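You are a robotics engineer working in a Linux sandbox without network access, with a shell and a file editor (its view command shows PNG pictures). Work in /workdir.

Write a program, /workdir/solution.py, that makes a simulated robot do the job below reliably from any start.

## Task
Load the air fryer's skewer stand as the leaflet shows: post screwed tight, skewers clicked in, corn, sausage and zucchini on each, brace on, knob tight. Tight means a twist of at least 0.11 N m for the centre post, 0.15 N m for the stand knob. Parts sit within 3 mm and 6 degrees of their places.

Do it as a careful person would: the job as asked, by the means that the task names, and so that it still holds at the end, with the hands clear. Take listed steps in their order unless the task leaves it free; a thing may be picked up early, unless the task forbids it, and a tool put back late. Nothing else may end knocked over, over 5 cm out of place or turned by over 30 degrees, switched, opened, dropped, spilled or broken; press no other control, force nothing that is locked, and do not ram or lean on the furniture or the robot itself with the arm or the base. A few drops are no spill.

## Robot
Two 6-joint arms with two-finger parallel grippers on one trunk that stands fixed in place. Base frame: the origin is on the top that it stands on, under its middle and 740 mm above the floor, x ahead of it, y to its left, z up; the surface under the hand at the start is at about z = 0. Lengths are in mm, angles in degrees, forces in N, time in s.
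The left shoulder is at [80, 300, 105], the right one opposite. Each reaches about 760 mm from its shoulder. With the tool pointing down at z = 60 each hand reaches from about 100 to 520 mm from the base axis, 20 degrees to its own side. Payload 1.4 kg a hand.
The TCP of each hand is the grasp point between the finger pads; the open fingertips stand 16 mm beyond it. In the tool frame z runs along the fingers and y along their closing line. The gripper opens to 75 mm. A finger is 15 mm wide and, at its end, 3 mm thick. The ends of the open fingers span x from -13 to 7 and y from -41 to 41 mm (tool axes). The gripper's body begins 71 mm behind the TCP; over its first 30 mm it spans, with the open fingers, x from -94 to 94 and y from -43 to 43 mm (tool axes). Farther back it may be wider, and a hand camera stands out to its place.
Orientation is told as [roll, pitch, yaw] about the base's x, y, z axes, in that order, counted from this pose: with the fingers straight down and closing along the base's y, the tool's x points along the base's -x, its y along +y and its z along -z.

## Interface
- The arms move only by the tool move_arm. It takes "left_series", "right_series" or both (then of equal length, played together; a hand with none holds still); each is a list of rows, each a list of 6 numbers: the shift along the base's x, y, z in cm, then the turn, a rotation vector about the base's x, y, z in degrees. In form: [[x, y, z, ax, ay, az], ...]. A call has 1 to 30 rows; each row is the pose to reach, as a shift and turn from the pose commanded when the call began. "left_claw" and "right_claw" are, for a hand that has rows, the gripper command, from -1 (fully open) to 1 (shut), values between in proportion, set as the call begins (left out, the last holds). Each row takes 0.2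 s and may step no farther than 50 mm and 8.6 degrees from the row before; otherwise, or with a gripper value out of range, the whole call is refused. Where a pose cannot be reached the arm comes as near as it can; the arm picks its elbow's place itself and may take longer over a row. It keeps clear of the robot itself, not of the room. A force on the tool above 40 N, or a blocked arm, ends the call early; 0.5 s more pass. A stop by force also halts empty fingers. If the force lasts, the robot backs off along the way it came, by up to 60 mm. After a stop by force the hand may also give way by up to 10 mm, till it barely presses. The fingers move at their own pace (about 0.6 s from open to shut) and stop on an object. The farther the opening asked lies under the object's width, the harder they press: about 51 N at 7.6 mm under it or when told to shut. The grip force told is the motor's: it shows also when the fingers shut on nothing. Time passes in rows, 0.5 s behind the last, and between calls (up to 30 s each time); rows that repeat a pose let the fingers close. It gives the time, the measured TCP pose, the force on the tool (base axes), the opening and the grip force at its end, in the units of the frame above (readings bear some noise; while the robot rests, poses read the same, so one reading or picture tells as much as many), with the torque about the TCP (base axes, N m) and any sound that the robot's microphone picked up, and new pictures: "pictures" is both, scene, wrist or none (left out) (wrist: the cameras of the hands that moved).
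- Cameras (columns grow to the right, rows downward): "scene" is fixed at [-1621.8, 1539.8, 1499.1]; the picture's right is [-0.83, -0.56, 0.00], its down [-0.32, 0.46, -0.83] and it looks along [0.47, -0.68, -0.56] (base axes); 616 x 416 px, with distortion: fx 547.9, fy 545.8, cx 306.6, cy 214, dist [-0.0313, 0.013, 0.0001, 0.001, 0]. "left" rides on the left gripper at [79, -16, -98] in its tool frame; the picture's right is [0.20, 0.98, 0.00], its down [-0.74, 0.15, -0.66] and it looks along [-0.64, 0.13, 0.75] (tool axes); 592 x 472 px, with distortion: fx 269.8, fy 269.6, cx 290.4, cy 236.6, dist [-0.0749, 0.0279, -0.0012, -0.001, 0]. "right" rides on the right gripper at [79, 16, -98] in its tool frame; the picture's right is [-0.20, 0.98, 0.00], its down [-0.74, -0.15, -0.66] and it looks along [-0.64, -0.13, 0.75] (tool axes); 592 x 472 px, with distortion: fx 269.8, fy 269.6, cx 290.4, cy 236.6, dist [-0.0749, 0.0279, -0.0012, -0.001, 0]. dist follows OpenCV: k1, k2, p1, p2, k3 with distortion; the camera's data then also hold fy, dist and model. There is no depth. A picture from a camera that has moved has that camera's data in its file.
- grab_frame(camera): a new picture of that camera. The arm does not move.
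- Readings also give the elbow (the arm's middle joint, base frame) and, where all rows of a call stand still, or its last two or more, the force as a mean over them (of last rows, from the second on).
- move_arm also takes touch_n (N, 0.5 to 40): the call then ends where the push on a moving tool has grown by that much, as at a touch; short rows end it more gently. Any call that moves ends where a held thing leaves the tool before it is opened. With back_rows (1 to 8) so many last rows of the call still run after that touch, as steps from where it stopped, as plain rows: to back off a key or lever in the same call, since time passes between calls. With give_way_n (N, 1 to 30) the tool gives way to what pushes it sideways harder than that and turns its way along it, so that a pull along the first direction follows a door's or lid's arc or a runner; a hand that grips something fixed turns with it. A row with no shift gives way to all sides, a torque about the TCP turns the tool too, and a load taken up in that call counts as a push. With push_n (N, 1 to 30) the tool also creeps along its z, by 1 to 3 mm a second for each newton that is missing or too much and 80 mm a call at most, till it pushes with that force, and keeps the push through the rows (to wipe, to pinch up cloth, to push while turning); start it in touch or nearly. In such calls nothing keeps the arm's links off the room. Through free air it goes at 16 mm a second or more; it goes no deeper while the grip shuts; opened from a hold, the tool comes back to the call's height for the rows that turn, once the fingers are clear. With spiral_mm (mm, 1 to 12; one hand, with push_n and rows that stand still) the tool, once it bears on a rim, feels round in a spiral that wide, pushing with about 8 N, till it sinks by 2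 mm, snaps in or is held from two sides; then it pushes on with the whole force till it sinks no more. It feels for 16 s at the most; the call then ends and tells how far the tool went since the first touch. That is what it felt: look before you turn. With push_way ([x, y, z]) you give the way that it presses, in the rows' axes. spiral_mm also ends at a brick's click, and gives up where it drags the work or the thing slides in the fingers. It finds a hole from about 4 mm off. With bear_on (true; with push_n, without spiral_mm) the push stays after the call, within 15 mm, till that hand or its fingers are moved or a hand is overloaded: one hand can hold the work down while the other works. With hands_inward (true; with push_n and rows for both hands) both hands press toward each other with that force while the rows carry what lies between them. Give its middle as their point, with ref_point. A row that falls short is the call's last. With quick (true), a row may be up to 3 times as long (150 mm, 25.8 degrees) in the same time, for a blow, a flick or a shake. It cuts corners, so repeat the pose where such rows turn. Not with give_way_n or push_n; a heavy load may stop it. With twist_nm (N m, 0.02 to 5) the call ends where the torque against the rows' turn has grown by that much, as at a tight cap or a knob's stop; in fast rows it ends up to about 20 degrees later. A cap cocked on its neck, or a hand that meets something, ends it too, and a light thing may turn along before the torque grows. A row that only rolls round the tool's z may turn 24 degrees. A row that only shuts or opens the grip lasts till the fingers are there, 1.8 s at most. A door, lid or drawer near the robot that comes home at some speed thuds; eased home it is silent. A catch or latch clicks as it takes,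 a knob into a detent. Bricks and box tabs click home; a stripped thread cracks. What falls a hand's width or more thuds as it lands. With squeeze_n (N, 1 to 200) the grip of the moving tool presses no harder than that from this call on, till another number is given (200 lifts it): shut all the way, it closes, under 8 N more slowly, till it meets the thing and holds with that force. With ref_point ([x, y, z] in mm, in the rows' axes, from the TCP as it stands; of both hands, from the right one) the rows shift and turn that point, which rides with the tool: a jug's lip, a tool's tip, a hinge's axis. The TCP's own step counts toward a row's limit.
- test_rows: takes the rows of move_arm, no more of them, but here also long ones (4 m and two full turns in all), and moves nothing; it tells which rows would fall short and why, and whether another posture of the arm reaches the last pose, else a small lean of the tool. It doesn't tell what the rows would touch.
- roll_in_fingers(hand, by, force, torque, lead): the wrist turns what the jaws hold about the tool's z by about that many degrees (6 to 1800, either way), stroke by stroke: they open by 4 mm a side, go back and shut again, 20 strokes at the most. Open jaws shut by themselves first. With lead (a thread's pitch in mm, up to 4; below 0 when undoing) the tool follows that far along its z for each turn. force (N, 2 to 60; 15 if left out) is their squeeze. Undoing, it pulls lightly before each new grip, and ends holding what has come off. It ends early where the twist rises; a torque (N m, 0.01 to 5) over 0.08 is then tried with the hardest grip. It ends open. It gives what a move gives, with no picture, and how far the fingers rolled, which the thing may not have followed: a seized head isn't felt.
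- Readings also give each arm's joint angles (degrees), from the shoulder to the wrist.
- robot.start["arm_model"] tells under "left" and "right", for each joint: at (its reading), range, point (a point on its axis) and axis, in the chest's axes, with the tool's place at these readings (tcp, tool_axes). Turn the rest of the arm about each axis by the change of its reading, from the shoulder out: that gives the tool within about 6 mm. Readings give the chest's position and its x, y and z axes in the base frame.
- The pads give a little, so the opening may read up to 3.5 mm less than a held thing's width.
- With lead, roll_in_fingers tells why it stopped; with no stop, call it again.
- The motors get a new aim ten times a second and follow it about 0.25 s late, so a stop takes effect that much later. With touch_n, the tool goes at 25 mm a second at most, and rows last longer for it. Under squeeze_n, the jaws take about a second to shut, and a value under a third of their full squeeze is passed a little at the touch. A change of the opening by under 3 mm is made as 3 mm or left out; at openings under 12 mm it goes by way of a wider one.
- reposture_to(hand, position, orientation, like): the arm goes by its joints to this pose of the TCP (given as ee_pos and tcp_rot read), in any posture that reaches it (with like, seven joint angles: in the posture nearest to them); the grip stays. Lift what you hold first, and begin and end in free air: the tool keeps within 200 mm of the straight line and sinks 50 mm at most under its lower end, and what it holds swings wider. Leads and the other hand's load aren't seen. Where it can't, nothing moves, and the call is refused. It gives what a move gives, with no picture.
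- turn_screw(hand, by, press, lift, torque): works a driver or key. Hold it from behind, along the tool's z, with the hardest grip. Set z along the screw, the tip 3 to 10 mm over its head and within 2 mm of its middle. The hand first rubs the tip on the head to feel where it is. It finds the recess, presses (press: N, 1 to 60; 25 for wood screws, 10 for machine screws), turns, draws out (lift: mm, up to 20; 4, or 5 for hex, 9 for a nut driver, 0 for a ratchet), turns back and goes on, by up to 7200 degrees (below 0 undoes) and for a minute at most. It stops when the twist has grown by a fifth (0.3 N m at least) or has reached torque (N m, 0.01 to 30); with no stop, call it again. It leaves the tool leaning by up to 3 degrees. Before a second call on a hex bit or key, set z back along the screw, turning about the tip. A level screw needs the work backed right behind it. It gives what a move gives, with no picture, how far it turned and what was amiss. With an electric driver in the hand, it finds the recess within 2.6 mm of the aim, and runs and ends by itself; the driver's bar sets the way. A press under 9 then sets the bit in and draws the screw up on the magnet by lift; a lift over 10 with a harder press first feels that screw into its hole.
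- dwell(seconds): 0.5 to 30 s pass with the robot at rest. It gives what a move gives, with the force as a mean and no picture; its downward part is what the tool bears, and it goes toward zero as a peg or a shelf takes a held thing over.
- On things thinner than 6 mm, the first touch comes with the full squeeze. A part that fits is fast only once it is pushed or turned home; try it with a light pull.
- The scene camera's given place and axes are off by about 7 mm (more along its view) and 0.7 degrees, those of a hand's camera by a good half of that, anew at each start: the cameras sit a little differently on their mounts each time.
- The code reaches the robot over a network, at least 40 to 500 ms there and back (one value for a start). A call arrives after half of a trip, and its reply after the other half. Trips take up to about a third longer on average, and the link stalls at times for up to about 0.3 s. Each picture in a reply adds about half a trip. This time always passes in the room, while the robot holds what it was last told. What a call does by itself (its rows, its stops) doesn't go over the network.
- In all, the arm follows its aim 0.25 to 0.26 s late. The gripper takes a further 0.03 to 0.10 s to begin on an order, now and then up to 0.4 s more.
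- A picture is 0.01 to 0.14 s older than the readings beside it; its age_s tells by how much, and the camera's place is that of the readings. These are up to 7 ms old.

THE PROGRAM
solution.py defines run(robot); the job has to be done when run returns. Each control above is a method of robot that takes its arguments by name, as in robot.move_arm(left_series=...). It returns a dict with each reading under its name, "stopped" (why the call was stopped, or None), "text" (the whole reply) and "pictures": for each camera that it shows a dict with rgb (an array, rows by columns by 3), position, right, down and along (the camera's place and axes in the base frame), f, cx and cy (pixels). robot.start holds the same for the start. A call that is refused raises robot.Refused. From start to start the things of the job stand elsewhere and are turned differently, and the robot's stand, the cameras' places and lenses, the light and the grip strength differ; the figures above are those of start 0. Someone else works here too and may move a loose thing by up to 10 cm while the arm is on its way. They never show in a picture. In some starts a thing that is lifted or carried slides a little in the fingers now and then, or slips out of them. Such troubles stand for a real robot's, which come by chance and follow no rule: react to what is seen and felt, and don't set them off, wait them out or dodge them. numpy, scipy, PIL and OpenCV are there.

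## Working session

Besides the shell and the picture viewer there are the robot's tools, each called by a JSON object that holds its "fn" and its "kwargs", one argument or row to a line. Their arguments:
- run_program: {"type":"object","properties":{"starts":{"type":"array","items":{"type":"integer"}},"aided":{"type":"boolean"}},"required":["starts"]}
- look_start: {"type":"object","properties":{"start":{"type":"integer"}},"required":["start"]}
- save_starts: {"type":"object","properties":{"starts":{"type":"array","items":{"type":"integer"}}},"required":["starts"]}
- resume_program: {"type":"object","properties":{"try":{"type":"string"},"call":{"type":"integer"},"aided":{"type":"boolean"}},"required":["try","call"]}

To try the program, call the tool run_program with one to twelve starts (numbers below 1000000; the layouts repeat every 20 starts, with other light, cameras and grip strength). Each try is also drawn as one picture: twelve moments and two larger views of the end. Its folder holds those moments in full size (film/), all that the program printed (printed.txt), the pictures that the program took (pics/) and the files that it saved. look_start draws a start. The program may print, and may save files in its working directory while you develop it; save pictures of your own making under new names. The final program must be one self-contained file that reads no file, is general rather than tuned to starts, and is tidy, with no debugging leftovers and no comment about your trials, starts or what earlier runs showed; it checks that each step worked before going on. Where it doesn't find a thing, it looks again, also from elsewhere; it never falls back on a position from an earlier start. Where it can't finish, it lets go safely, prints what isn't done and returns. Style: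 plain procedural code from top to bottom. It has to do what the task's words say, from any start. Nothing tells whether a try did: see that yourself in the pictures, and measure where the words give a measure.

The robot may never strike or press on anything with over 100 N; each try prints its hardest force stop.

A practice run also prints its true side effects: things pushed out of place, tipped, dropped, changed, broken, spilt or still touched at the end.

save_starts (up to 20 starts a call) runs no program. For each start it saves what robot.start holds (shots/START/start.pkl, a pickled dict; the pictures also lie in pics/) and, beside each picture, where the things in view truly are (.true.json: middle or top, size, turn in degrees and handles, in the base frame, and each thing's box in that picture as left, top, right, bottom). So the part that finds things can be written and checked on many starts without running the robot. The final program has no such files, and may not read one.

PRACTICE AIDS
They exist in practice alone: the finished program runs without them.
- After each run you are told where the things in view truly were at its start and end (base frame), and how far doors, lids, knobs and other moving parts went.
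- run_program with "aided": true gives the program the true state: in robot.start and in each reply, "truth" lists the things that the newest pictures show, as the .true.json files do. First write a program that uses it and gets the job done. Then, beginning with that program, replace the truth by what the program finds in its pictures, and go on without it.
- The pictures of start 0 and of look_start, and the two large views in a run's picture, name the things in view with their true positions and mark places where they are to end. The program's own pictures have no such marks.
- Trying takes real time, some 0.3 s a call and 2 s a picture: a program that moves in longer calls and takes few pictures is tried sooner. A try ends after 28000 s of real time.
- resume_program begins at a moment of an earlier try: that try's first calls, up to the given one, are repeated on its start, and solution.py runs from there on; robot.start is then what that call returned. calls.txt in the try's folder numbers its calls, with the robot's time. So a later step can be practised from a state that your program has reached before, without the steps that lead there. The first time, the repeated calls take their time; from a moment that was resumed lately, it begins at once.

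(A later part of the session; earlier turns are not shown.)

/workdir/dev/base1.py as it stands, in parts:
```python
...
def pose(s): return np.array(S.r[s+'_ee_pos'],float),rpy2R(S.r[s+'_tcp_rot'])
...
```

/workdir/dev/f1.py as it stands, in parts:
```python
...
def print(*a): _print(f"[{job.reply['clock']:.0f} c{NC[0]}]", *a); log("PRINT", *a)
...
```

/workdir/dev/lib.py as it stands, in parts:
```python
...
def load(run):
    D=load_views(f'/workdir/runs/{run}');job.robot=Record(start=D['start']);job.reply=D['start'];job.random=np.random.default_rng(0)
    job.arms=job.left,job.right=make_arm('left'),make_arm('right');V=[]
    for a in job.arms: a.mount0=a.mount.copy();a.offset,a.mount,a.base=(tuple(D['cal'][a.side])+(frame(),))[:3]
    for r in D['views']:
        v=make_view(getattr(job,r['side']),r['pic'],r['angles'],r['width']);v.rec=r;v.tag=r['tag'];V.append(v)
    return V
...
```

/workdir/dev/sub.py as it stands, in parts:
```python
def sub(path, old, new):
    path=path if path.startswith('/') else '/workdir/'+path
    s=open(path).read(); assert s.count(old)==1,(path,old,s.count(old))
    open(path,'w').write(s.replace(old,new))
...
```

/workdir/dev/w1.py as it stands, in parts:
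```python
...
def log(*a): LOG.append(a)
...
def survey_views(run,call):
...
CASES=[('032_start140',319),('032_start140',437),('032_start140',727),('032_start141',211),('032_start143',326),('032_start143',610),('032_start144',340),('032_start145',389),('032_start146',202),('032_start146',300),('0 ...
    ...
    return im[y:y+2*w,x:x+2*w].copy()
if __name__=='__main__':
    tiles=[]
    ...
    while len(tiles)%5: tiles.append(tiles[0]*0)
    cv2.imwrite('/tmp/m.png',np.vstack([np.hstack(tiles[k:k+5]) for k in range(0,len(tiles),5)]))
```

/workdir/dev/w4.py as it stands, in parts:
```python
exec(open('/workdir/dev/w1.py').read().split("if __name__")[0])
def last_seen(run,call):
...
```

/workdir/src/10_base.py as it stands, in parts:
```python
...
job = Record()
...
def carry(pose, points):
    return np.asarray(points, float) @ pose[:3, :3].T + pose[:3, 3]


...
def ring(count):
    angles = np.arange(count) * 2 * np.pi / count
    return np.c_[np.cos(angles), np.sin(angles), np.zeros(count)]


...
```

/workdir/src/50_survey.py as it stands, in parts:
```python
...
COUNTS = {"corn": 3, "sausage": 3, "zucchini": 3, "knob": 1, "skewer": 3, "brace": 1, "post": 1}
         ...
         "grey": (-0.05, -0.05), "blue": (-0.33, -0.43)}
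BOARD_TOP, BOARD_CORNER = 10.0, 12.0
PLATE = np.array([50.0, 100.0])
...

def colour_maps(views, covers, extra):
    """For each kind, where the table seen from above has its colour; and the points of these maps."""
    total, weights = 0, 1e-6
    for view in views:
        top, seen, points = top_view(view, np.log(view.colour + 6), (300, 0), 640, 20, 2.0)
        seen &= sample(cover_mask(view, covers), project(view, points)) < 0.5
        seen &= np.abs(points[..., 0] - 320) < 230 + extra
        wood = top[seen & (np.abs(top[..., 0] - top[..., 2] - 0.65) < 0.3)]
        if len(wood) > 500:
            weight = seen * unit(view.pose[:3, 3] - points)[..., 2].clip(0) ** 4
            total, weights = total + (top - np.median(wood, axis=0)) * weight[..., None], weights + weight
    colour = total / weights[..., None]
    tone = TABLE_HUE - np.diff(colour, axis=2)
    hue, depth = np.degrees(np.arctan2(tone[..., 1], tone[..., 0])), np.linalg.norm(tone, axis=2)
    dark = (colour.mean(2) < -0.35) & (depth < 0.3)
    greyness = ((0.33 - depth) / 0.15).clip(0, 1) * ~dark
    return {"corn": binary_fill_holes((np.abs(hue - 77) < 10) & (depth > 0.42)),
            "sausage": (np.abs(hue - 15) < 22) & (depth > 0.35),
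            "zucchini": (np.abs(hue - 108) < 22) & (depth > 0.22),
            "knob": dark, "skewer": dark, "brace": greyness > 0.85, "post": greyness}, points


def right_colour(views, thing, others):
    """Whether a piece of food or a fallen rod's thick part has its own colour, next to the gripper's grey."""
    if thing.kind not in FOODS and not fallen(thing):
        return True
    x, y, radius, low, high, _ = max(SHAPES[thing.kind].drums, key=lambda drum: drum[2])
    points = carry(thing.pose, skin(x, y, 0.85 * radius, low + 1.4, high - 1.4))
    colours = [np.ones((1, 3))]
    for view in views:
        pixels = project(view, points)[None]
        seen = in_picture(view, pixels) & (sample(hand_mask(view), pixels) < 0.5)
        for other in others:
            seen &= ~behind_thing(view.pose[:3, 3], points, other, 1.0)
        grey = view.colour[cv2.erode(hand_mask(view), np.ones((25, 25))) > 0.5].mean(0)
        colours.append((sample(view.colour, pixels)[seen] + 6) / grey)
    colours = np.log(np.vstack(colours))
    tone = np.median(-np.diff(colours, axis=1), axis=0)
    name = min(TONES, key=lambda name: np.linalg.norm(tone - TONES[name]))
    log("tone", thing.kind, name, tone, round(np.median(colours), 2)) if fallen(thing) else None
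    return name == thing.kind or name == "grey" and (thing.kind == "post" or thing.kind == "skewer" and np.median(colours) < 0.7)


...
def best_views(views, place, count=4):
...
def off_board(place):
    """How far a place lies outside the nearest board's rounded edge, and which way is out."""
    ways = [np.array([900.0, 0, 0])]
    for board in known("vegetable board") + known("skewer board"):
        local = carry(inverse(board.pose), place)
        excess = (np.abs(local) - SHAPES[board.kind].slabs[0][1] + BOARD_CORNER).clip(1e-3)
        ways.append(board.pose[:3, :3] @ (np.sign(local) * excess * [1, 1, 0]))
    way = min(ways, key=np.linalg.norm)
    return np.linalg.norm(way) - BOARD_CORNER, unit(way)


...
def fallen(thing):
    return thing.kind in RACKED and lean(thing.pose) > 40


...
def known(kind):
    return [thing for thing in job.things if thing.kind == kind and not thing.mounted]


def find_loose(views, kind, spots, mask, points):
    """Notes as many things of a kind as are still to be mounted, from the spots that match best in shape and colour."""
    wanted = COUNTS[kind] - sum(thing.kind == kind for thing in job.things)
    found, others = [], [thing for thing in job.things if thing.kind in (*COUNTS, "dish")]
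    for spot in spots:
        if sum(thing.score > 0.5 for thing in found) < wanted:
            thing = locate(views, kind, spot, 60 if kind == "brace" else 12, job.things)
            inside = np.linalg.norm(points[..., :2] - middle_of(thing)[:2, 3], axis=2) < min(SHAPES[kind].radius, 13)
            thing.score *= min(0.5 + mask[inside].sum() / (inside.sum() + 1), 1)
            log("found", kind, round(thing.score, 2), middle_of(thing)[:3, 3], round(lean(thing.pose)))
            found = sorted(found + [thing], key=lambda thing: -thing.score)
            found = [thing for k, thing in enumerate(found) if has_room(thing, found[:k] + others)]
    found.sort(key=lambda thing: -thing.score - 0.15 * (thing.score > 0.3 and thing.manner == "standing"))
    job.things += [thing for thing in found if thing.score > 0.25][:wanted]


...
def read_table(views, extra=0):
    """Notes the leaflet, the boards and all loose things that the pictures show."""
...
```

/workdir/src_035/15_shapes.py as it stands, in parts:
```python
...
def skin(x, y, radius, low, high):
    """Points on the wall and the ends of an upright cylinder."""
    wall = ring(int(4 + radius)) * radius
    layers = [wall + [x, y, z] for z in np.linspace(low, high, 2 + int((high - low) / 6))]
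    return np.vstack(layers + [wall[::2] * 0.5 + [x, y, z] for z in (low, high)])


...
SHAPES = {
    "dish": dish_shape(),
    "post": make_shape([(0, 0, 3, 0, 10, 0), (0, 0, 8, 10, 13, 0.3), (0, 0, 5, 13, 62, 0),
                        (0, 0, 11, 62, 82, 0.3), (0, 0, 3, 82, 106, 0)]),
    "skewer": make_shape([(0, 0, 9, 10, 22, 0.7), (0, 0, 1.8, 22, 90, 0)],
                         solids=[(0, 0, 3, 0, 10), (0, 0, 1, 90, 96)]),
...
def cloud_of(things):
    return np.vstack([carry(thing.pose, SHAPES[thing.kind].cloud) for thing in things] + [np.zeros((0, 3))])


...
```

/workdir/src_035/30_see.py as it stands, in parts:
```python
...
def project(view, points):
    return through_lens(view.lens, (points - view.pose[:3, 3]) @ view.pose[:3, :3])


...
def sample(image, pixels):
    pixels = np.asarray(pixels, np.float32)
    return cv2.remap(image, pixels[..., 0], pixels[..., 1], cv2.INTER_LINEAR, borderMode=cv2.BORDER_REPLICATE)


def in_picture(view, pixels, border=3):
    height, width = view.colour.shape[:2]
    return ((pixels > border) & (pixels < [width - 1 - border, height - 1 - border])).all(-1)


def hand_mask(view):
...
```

```bash
cd /workdir && export OMP_NUM_THREADS=1 OPENBLAS_NUM_THREADS=1; (for k in 25 27 13 15 17 19 21 23; do python3 dev/w4.py $k; done > /tmp/a.txt 2>&1 &); (for k in 14 16 18 20 22 24 26 28; do python3 dev/w4.py $k; done > /tmp/b.txt 2>&1 &); sleep 570; cat /tmp/a.txt /tmp/b.txt | cut -c1-330
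```

```text
25 186 360 33 skewer 0.52 err [-4.  4. -1.] lean 22/22 rej []
27 187 204 62 MISS post [389. 159.  66.] have [] rej [(0.24, ([401., 159.,  80.]), 22), (0.2, ([ 320., -374.,   21.]), 87)]
13 180 209 73 post 0.31 err [5. 2. 4.] lean 73/88 rej [(0.19, ([ 337., -112.,   23.]), 101), (0.18, ([ 378., -195.,   21.]), 87)]
15 181 209 69 post 0.31 err [-1. -1. -0.] lean 101/103 rej [(0.2, ([340., 165.,  21.]), 87), (0.2, ([342., 165.,  21.]), 87)]
17 181 648 35 skewer 0.41 err [1. 2. 4.] lean 96/104 rej [(0.19, ([235.,  28.,  29.]), 11), (0.0, ([313., 225.,  19.]), 96)]
19 182 445 37 skewer 0.46 err [ 0.  2. -0.] lean 96/96 rej [(0.0, ([369., 158.,  19.]), 96), (0.0, ([369., 158.,  19.]), 96)]
21 184 208 58 MISS post [348. 194.  25.] have [] rej [(0.2, ([ 348., -159.,   13.]), 88), (0.18, ([ 295., -371.,   23.]), 101)]
23 185 310 66 post 0.34 err [ 3.  0. -1.] lean 87/88 rej [(0.26, ([168., 231.,  32.]), 75), (0.23, ([421., -84.,  21.]), 87)]
14 180 576 27 skewer 0.63 err [-1.  2. -0.] lean 96/96 rej [(0.0, ([329., 248.,  19.]), 96), (0.0, ([327., 290.,  19.]), 80)]
16 181 501 32 skewer 0.52 err [ -1.  -4. -14.] lean 96/72 rej [(0.11, ([336., 223.,  43.]), 33), (0.1, ([314., 262.,  29.]), 0)]
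18 182 209 58 post 0.26 err [1. 2. 2.] lean 95/97 rej [(0.21, ([ 308., -359.,   21.]), 87), (0.18, ([ 279., -314.,   23.]), 101)]
20 182 612 28 skewer 0.57 err [ 1.  3. -0.] lean 96/96 rej [(0.0, ([371., 164.,  19.]), 64), (0.0, ([369., 239.,  19.]), 96)]
22 185 205 103 post 0.30 err [-1.  0.  1.] lean 101/101 rej [(0.24, ([ 290., -167.,   21.]), 87), (0.18, ([ 290., -122.,   23.]), 101)]
24 185 684 35 skewer 0.42 err [-5. -1. -1.] lean 112/85 rej [(0.15, ([ 89., 231.,   9.]), 96), (0.0, ([357., 403.,  19.]), 96)]
26 186 809 31 skewer 0.46 err [-3.  1. -0.] lean 96/96 rej [(0.1, ([339., 185.,  28.]), 22), (0.0, ([314.,  95.,  25.]), 87)]
28 187 673 63 MISS post [411. 135.  19.] have [] rej [(0.23, ([ 371., -155.,   31.]), 73), (0.23, ([ 371., -155.,   31.]), 73)] MISS skewer [476. 243.  17.] have [] rej [(0.29, ([ 103., -398.,   23.]), 112), (0.11, ([358., 304.,  36.]), 31)]
```

```bash
cd /workdir && cat > dev/y3.py <<'E'
exec(open('/workdir/dev/w1.py').read().split("if __name__")[0])
def stats(views,thing):
    x, y, radius, low, high, _ = max(SHAPES[thing.kind].drums, key=lambda drum: drum[2])
    points = carry(thing.pose, skin(x, y, 0.85 * radius, low + 1.4, high - 1.4));out=[]
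    for view in views:
        pixels = project(view, points)[None]
        seen = in_picture(view, pixels) & (sample(hand_mask(view), pixels) < 0.5)
        grey = view.colour[cv2.erode(hand_mask(view), np.ones((25, 25))) > 0.5].mean(0)
        c=np.log((sample(view.colour, pixels)[seen] + 6) / grey).mean(1)
        if len(c)>10: out.append([np.median(c),np.subtract(*np.percentile(c,[75,25]))])
    return np.round(np.median(out,axis=0),2) if out else None
_locate=locate;F=[]
def locate(views,kind,spot,reach,others):
    t=_locate(views,kind,spot,reach,others)
    if kind=='post': F.append((t,float(t.score),stats(best_views(views,spot),t)))
    return t
for k in map(int,sys.argv[1:]):
    r,c=CASES[k];S,T=survey_views(r,c);F.clear()
    cks=[f for f in sorted(glob.glob(f'/workdir/runs/{r}/ck_*recover*')) if int(os.path.basename(f)[3:7])<=c]
    job.last_seen=[t for t in pickle.load(open(cks[-1],'rb'))[0]['things'] if not t.mounted and t.kind in COUNTS]
    read_table(S);tp=[t for t in T if t.kind=='post'][0]
    if not any(np.linalg.norm(carry(t.pose,[0,0,53])-tp.centre)<15 for t,_,_ in F):
        for d in ring(6)*19: locate(S,'post',(tp.centre+d)*[1,1,0],12,job.things)
        print('(forced)',end='')
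    tr=[(round(s,2),st.tolist()) for t,s,st in F if np.linalg.norm(carry(t.pose,[0,0,53])-tp.centre)<15]
    fa=[(round(s,2),st.tolist()) for t,s,st in sorted(F,key=lambda f:-f[1]) if np.linalg.norm(carry(t.pose,[0,0,53])-tp.centre)>=15 and st is not None][:6]
    print(k,r,'TRUE',tr,'FALSE',fa,flush=True)
E
export OMP_NUM_THREADS=1 OPENBLAS_NUM_THREADS=1; (for k in 21 13 18 22; do python3 dev/y3.py $k; done > /tmp/a.txt 2>&1 &); for k in 28 15 23 3 8; do python3 dev/y3.py $k; done > /tmp/b.txt 2>&1; sleep 20; cat /tmp/a.txt /tmp/b.txt | cut -c1-330
```

```text
(forced)21 035_start184 TRUE [(0.3, [0.84, 0.38])] FALSE [(0.27, [0.79, 0.25]), (0.27, [0.8, 0.24]), (0.26, [0.81, 0.24]), (0.26, [0.82, 0.27]), (0.26, [0.84, 0.23]), (0.2, [1.17, 0.24])]
13 035_start180 TRUE [(0.31, [1.08, 0.27])] FALSE [(0.19, [1.35, 0.15]), (0.18, [1.44, 0.07]), (0.18, [1.44, 0.07]), (0.16, [1.43, 0.29]), (0.15, [1.48, 0.22]), (0.15, [1.5, 0.06])]
18 035_start182 TRUE [(0.26, [0.48, 0.2])] FALSE [(0.21, [1.11, 0.11]), (0.18, [1.2, 0.05]), (0.15, [1.32, 0.09]), (0.15, [1.21, 0.22]), (0.15, [1.41, 0.55]), (0.15, [1.26, 0.32])]
22 035_start185 TRUE [(0.3, [0.71, 0.24])] FALSE [(0.24, [1.31, 0.08]), (0.18, [1.33, 0.07]), (0.18, [1.35, 0.05]), (0.17, [1.23, 0.29]), (0.17, [1.11, 0.35]), (0.17, [1.13, 0.11])]
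28 035_start187 TRUE [(0.21, [0.61, 0.22]), (0.15, [0.64, 0.25])] FALSE [(0.23, [1.13, 0.08]), (0.23, [1.13, 0.08]), (0.22, [1.07, 0.2]), (0.21, [1.0, 0.07]), (0.2, [1.12, 0.06]), (0.19, [0.98, 0.09])]
15 035_start181 TRUE [(0.31, [0.57, 0.18])] FALSE [(0.2, [0.61, 0.27]), (0.2, [0.61, 0.27]), (0.18, [1.12, 0.06]), (0.16, [1.26, 0.06]), (0.16, [1.11, 0.08]), (0.15, [1.27, 0.56])]
23 035_start185 TRUE [(0.34, [0.89, 0.68]), (0.34, [0.89, 0.69])] FALSE [(0.26, [0.82, 0.25]), (0.23, [1.05, 0.62]), (0.22, [0.78, 0.09]), (0.19, [1.29, 0.06]), (0.18, [1.27, 0.05]), (0.18, [1.36, 0.1])]
3 032_start141 TRUE [(0.3, [0.58, 0.22])] FALSE [(0.2, [1.1, 0.07]), (0.2, [1.29, 0.14]), (0.2, [1.19, 0.08]), (0.19, [1.11, 0.07]), (0.19, [1.22, 0.09]), (0.18, [1.3, 0.08])]
8 032_start146 TRUE [(0.36, [0.5, 0.35])] FALSE [(0.19, [1.15, 0.26]), (0.18, [1.44, 0.24]), (0.18, [1.1, 0.08]), (0.18, [1.24, 0.11]), (0.17, [1.06, 0.18]), (0.16, [0.88, 0.09])]
```

```bash
cd /workdir && python3 - <<'E'
exec(open('dev/sub.py').read())
S='src/50_survey.py'
sub(S,'''    log("tone", thing.kind, name, tone, round(np.median(colours), 2)) if fallen(thing) else None
    return name == thing.kind or name == "grey" and (thing.kind == "post" or thing.kind == "skewer" and np.median(colours) < 0.7)
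''','''    return name == "grey" and np.percentile(colours, 10) < SHADES[thing.kind] if fallen(thing) else name == thing.kind
''')
sub(S,'''    colours = [np.ones((1, 3))]
''','''    colours = [np.full((1, 3), 3.0)]
''')
sub(S,'BOARD_TOP, BOARD_CORNER =','SHADES = {"post": 0.92, "skewer": 0.4}\nBOARD_TOP, BOARD_CORNER =')
sub(S,'''    job.things += [thing for thing in found if thing.score > 0.25][:wanted]''','''    job.things += [thing for thing in found if thing.score > (0.19 if kind == "post" else 0.25)][:wanted]''')
sub(S,'''"post": greyness}, points''','''"post": greyness * ~bright}, points''')
sub(S,'''    dark = (colour.mean(2) < -0.35) & (depth < 0.3)
''','''    dark, bright = (colour.mean(2) < -0.35) & (depth < 0.3), colour.mean(2) > 0.4
''')
E
cat > dev/y4.py <<'E'
exec(open('/workdir/dev/w1.py').read().split("if __name__")[0])
import inspect
src=open('/workdir/src/50_survey.py').read();a=src.index('def colour_maps');b=src.index('def right_colour')
exec(src[a:b].replace('return {"corn"','job.dbg=colour.mean(2),greyness\n    return {"corn"'))
tiles=[]
for k in map(int,sys.argv[1:]):
    r,c=CASES[k];S,T=survey_views(r,c)
    covers = [cloud_of([thing]) for thing in job.things if thing.kind in (*COUNTS, "leaflet")]
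    maps,P=colour_maps(S,covers,0);B,G=job.dbg;tp=[t for t in T if t.kind=='post'][0]
    near=np.linalg.norm(P[...,:2]-tp.centre[:2],axis=2)<35;vb=known('vegetable board')[0];board=np.linalg.norm(P[...,:2]-vb.pose[:2,3],axis=2)<100
    print(k,'post',np.percentile(B[near&(G>0.7)],[10,50,90]),'board',np.percentile(B[board&(G>.7)],[5,25,50,75]))
    im=np.hstack([(np.clip(x[70:570,200:440],0,1)*255).astype('uint8') for x in (B*.6+.5,G,maps['post'])]);tiles.append(im)
cv2.imwrite('/tmp/m.png',np.vstack([np.hstack(tiles[:2]),np.hstack(tiles[2:4])]))
E
python3 dev/y4.py 21 13 18 28
```

```text
21 post [-0.21  0.08  0.27] board [0.23 0.5  0.57 0.62]
13 post [-0.2   0.12  0.44] board [0.21 0.41 0.49 0.56]
18 post [-0.26 -0.14 -0.03] board [0.16 0.36 0.47 0.53]
28 post [-0.27 -0.13  0.02] board [0.18 0.48 0.54 0.59]
```

View /tmp/m.png

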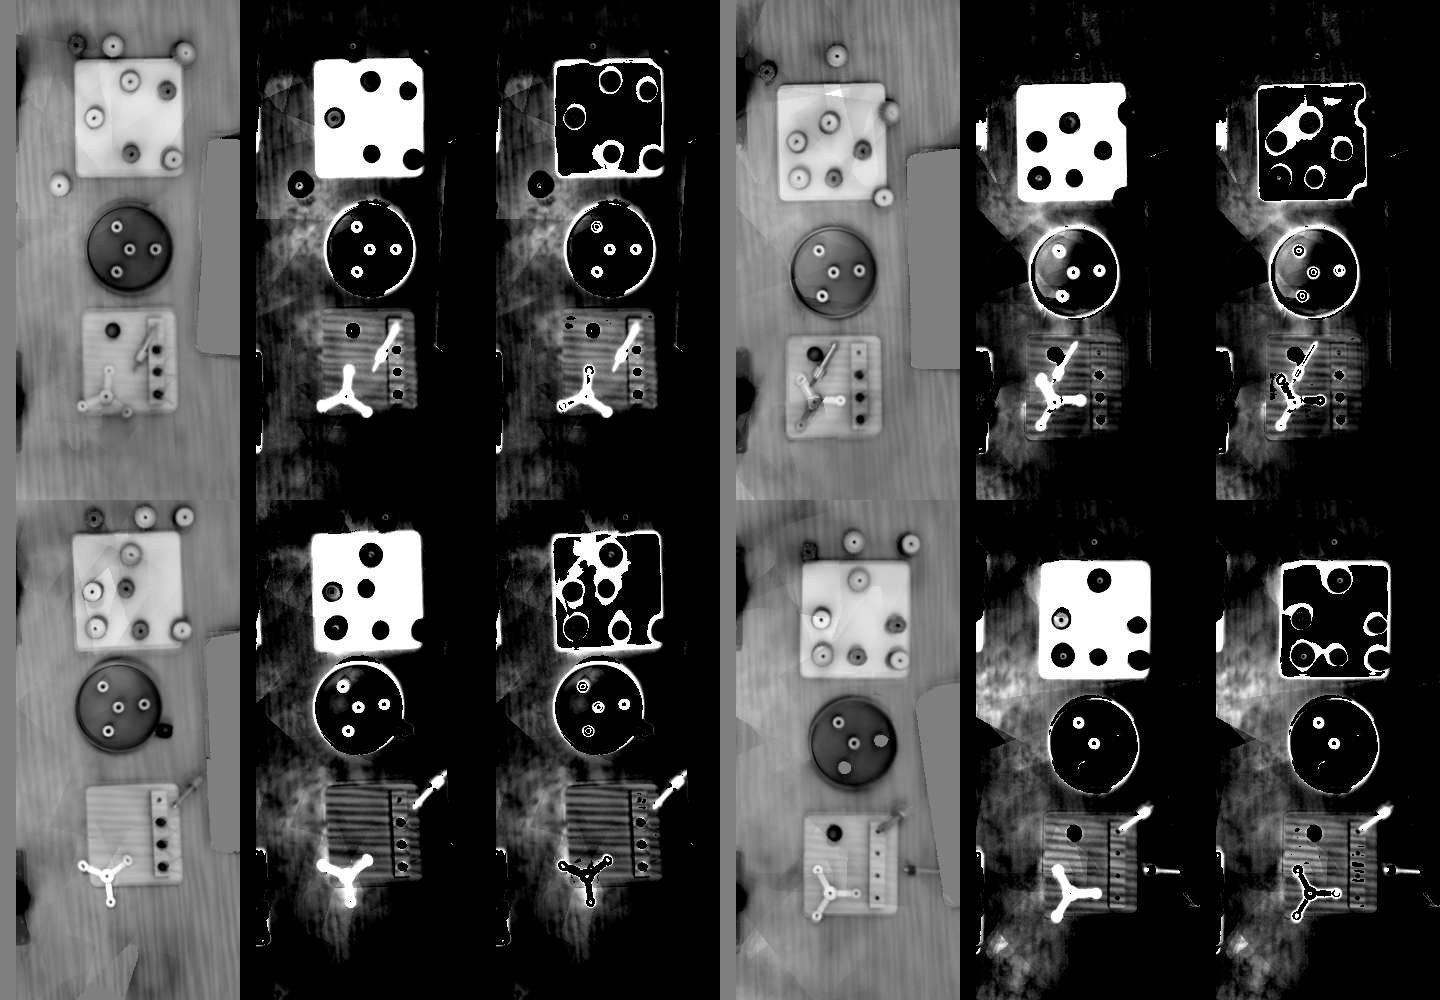

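```bash
cd /workdir && export OMP_NUM_THREADS=1 OPENBLAS_NUM_THREADS=1; (for k in 21 27 13 15 23 0 1 2 3 4; do python3 dev/w4.py $k; done > /tmp/a.txt 2>&1 &); (for k in 28 18 22 24 5 6 7 8 9 10 11 12; do python3 dev/w4.py $k; done > /tmp/b.txt 2>&1 &); sleep 575; cat /tmp/a.txt /tmp/b.txt | cut -c1-300
```

```text
21 184 208 63 post 0.31 err [-2.  0. -5.] lean 87/99 rej [(0.26, ([349., 195.,  31.]), 73), (0.16, ([ 245., -371.,   21.]), 87)]
27 187 204 66 post 0.24 err [ 4.  1. -4.] lean 22/21 rej [(0.18, ([ 386., -212.,   23.]), 101), (0.18, ([ 229., -292.,   23.]), 101)]
13 180 209 74 post 0.33 err [3. 1. 4.] lean 73/88 rej [(0.26, ([291., 189.,  21.]), 87), (0.15, ([277., -41.,  17.]), 87)]
15 181 209 71 post 0.31 err [-1. -1. -0.] lean 101/103 rej [(0.24, ([353., 163.,  21.]), 87), (0.2, ([340., 165.,  21.]), 87)]
23 185 310 68 post 0.34 err [ 3.  0. -1.] lean 87/88 rej [(0.3, ([ 289., -164.,   19.]), 92), (0.24, ([ 233., -266.,   21.]), 87)]
0 140 319 43 skewer 0.51 err [-1.  4. -0.] lean 96/96 rej [(0.0, ([330., 323.,  19.]), 96), (0.0, ([323., 359.,  33.]), 86)]
1 140 437 33 skewer 0.57 err [-1.  3. -0.] lean 96/96 rej [(0.0, ([327., 347.,  19.]), 64), (0.0, ([264., 230.,  33.]), 112)]
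2 140 727 28 skewer 0.46 err [ 3.  3. -4.] lean 64/60 rej [(0.12, ([230., 120.,   9.]), 96), (0.08, ([353., 337.,  28.]), 22)]
3 141 211 49 post 0.30 err [-2. -1. -0.] lean 101/103 rej [(0.16, ([336., 172.,  31.]), 73), (0.15, ([ 200., -362.,   21.]), 87)]
4 143 326 33 skewer 0.38 err [ 2. -0.  5.] lean 69/78 rej [(0.43, ([446., 200.,   9.]), 80), (0.25, ([ 286., -326.,    9.]), 64)]
28 187 673 66 post 0.21 err [ 8.  3. -9.] lean 87/108 rej [(0.2, ([ 300., -196.,   21.]), 87), (0.19, ([ 299., -199.,   21.]), 87)] MISS skewer [476. 243.  17.] have [] rej [(0.29, ([ 103., -398.,   23.]), 112), (0.11, ([358., 304.,  36.]), 31)]
18 182 209 58 post 0.26 err [1. 2. 2.] lean 95/97 rej [(0.19, ([ 265., -425.,   23.]), 101), (0.19, ([ 267., -421.,   23.]), 101)]
22 185 205 110 post 0.30 err [-1.  0.  1.] lean 101/101 rej [(0.15, ([ 547., -631.,   13.]), 101), (0.13, ([ 303., -187.,   31.]), 73)]
24 185 684 35 skewer 0.42 err [-5. -1. -1.] lean 112/85 rej [(0.15, ([ 89., 231.,   9.]), 96), (0.0, ([357., 403.,  19.]), 96)]
5 143 610 33 skewer 0.39 err [ 1. -1. -1.] lean 80/78 rej [(0.38, ([445., 200.,   9.]), 80), (0.12, ([ 251., -326.,   19.]), 80)] skewer 0.46 err [ 3.  2. -1.] lean 96/94 rej [(0.38, ([445., 200.,   9.]), 80), (0.12, ([ 251., -326.,   19.]), 80)]
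6 144 340 41 skewer 0.53 err [ 0.  3. -2.] lean 78/80 rej [(0.22, ([369., 263.,  19.]), 80), (0.21, ([368., 263.,  19.]), 80)]
7 145 389 36 skewer 0.38 err [0. 1. 1.] lean 112/114 rej [(0.25, ([ 296., -286.,   23.]), 112), (0.0, ([372., 363.,  39.]), 111)]
8 146 202 68 post 0.36 err [-2. -3. -3.] lean 87/94 rej [(0.21, ([ 304., -307.,   23.]), 101), (0.19, ([117., 613.,  21.]), 73)]
9 146 300 60 MISS post [273. 298.  10.] have [] rej [(0.17, ([ 166., -371.,   30.]), 81), (0.17, ([ 323., -471.,   21.]), 87)]
```

```bash
cd /workdir && sleep 45; tail -3 /tmp/b.txt | cut -c1-250; python3 dev/y3.py 9 | cut -c1-400; python3 dev/y4.py 9 9 9 9 | head -1; python3 - <<'E'
import cv2
im=cv2.imread('/tmp/m.png')[:500,:720];cv2.imwrite('/tmp/m.png',cv2.resize(im,None,fx=1.6,fy=1.6))
E
```

```text
8 146 202 68 post 0.36 err [-2. -3. -3.] lean 87/94 rej [(0.21, ([ 304., -307.,   23.]), 101), (0.19, ([117., 613.,  21.]), 73)]
9 146 300 60 MISS post [273. 298.  10.] have [] rej [(0.17, ([ 166., -371.,   30.]), 81), (0.17, ([ 323., -471.,   21.]), 87)]
10 146 547 72 post 0.36 err [-2.  2.  0.] lean 87/88 rej [(0.17, ([374., 620.,  13.]), 101), (0.17, ([ 226., -194.,   17.]), 87)] skewer 0.62 err [-1.  1. -0.] lean 97/98 rej [(0.0, ([297., 325.,   9.]), 96), (0.0, ([ 172., -495.,   23.]), 112)]
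(forced)9 032_start146 TRUE [(0.36, [0.94, 0.61]), (0.36, [0.94, 0.61]), (0.36, [0.94, 0.61])] FALSE [(0.25, [0.8, 0.28]), (0.23, [0.62, 0.25]), (0.21, [0.85, 0.08]), (0.18, [1.22, 0.15]), (0.17, [0.72, 0.42]), (0.17, [1.06, 0.17])]
9 post [-0.2  -0.02  0.55] board [0.16 0.39 0.47 0.53]
```

View /tmp/m.png

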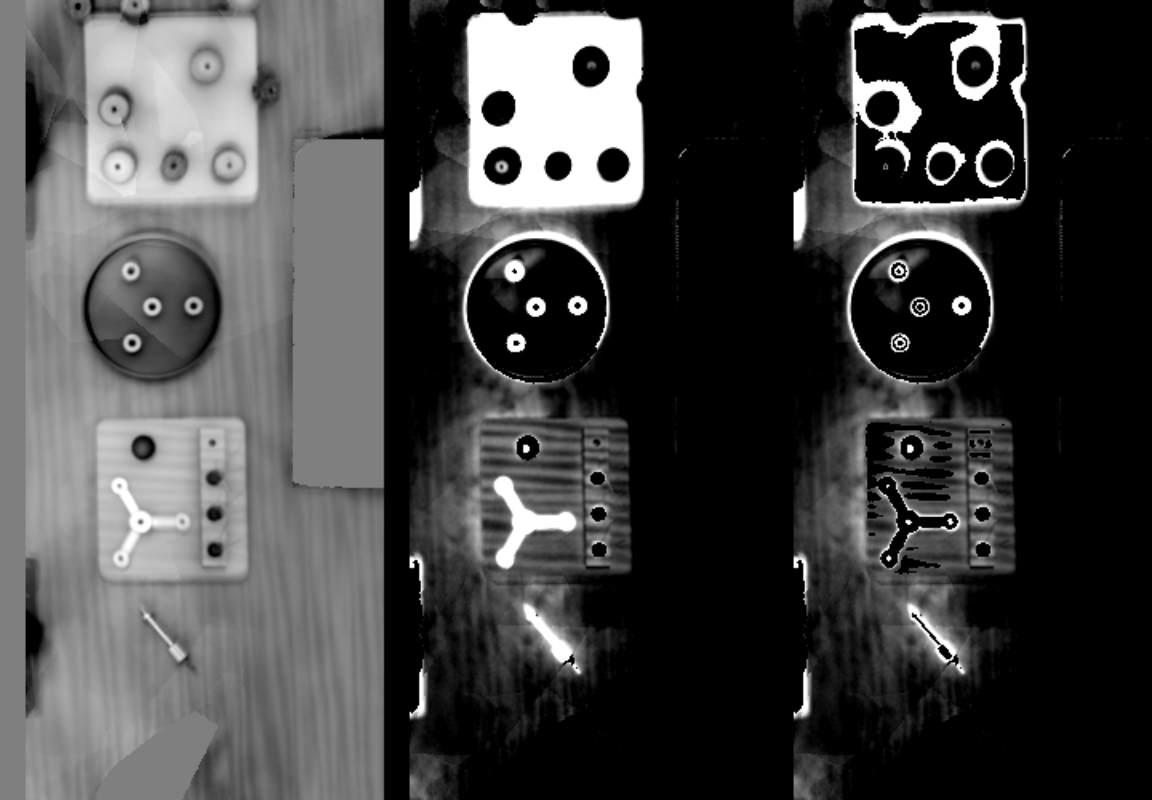

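```bash
cd /workdir && ls && wc -l src/* && grep -n "bright" src/*.py
```

```text
__pycache__
build.sh
dev
pics
runs
shots
solution.py
src
src_025
src_026
src_029
src_031
src_033
src_035
start0
  221 src/10_base.py
  153 src/15_shapes.py
  215 src/20_move.py
  246 src/30_see.py
  164 src/40_calibrate.py
  326 src/50_survey.py
  457 src/60_handle.py
  154 src/70_mount.py
  115 src/90_run.py
 2051 total
src/15_shapes.py:72:    """Level boards, each as its middle and half its size; the lower one is brighter than the table."""
src/50_survey.py:42:    dark, bright = (colour.mean(2) < -0.35) & (depth < 0.3), colour.mean(2) > 0.4
src/50_survey.py:47:            "knob": dark, "skewer": dark, "brace": greyness > 0.85, "post": greyness * ~bright}, points
```

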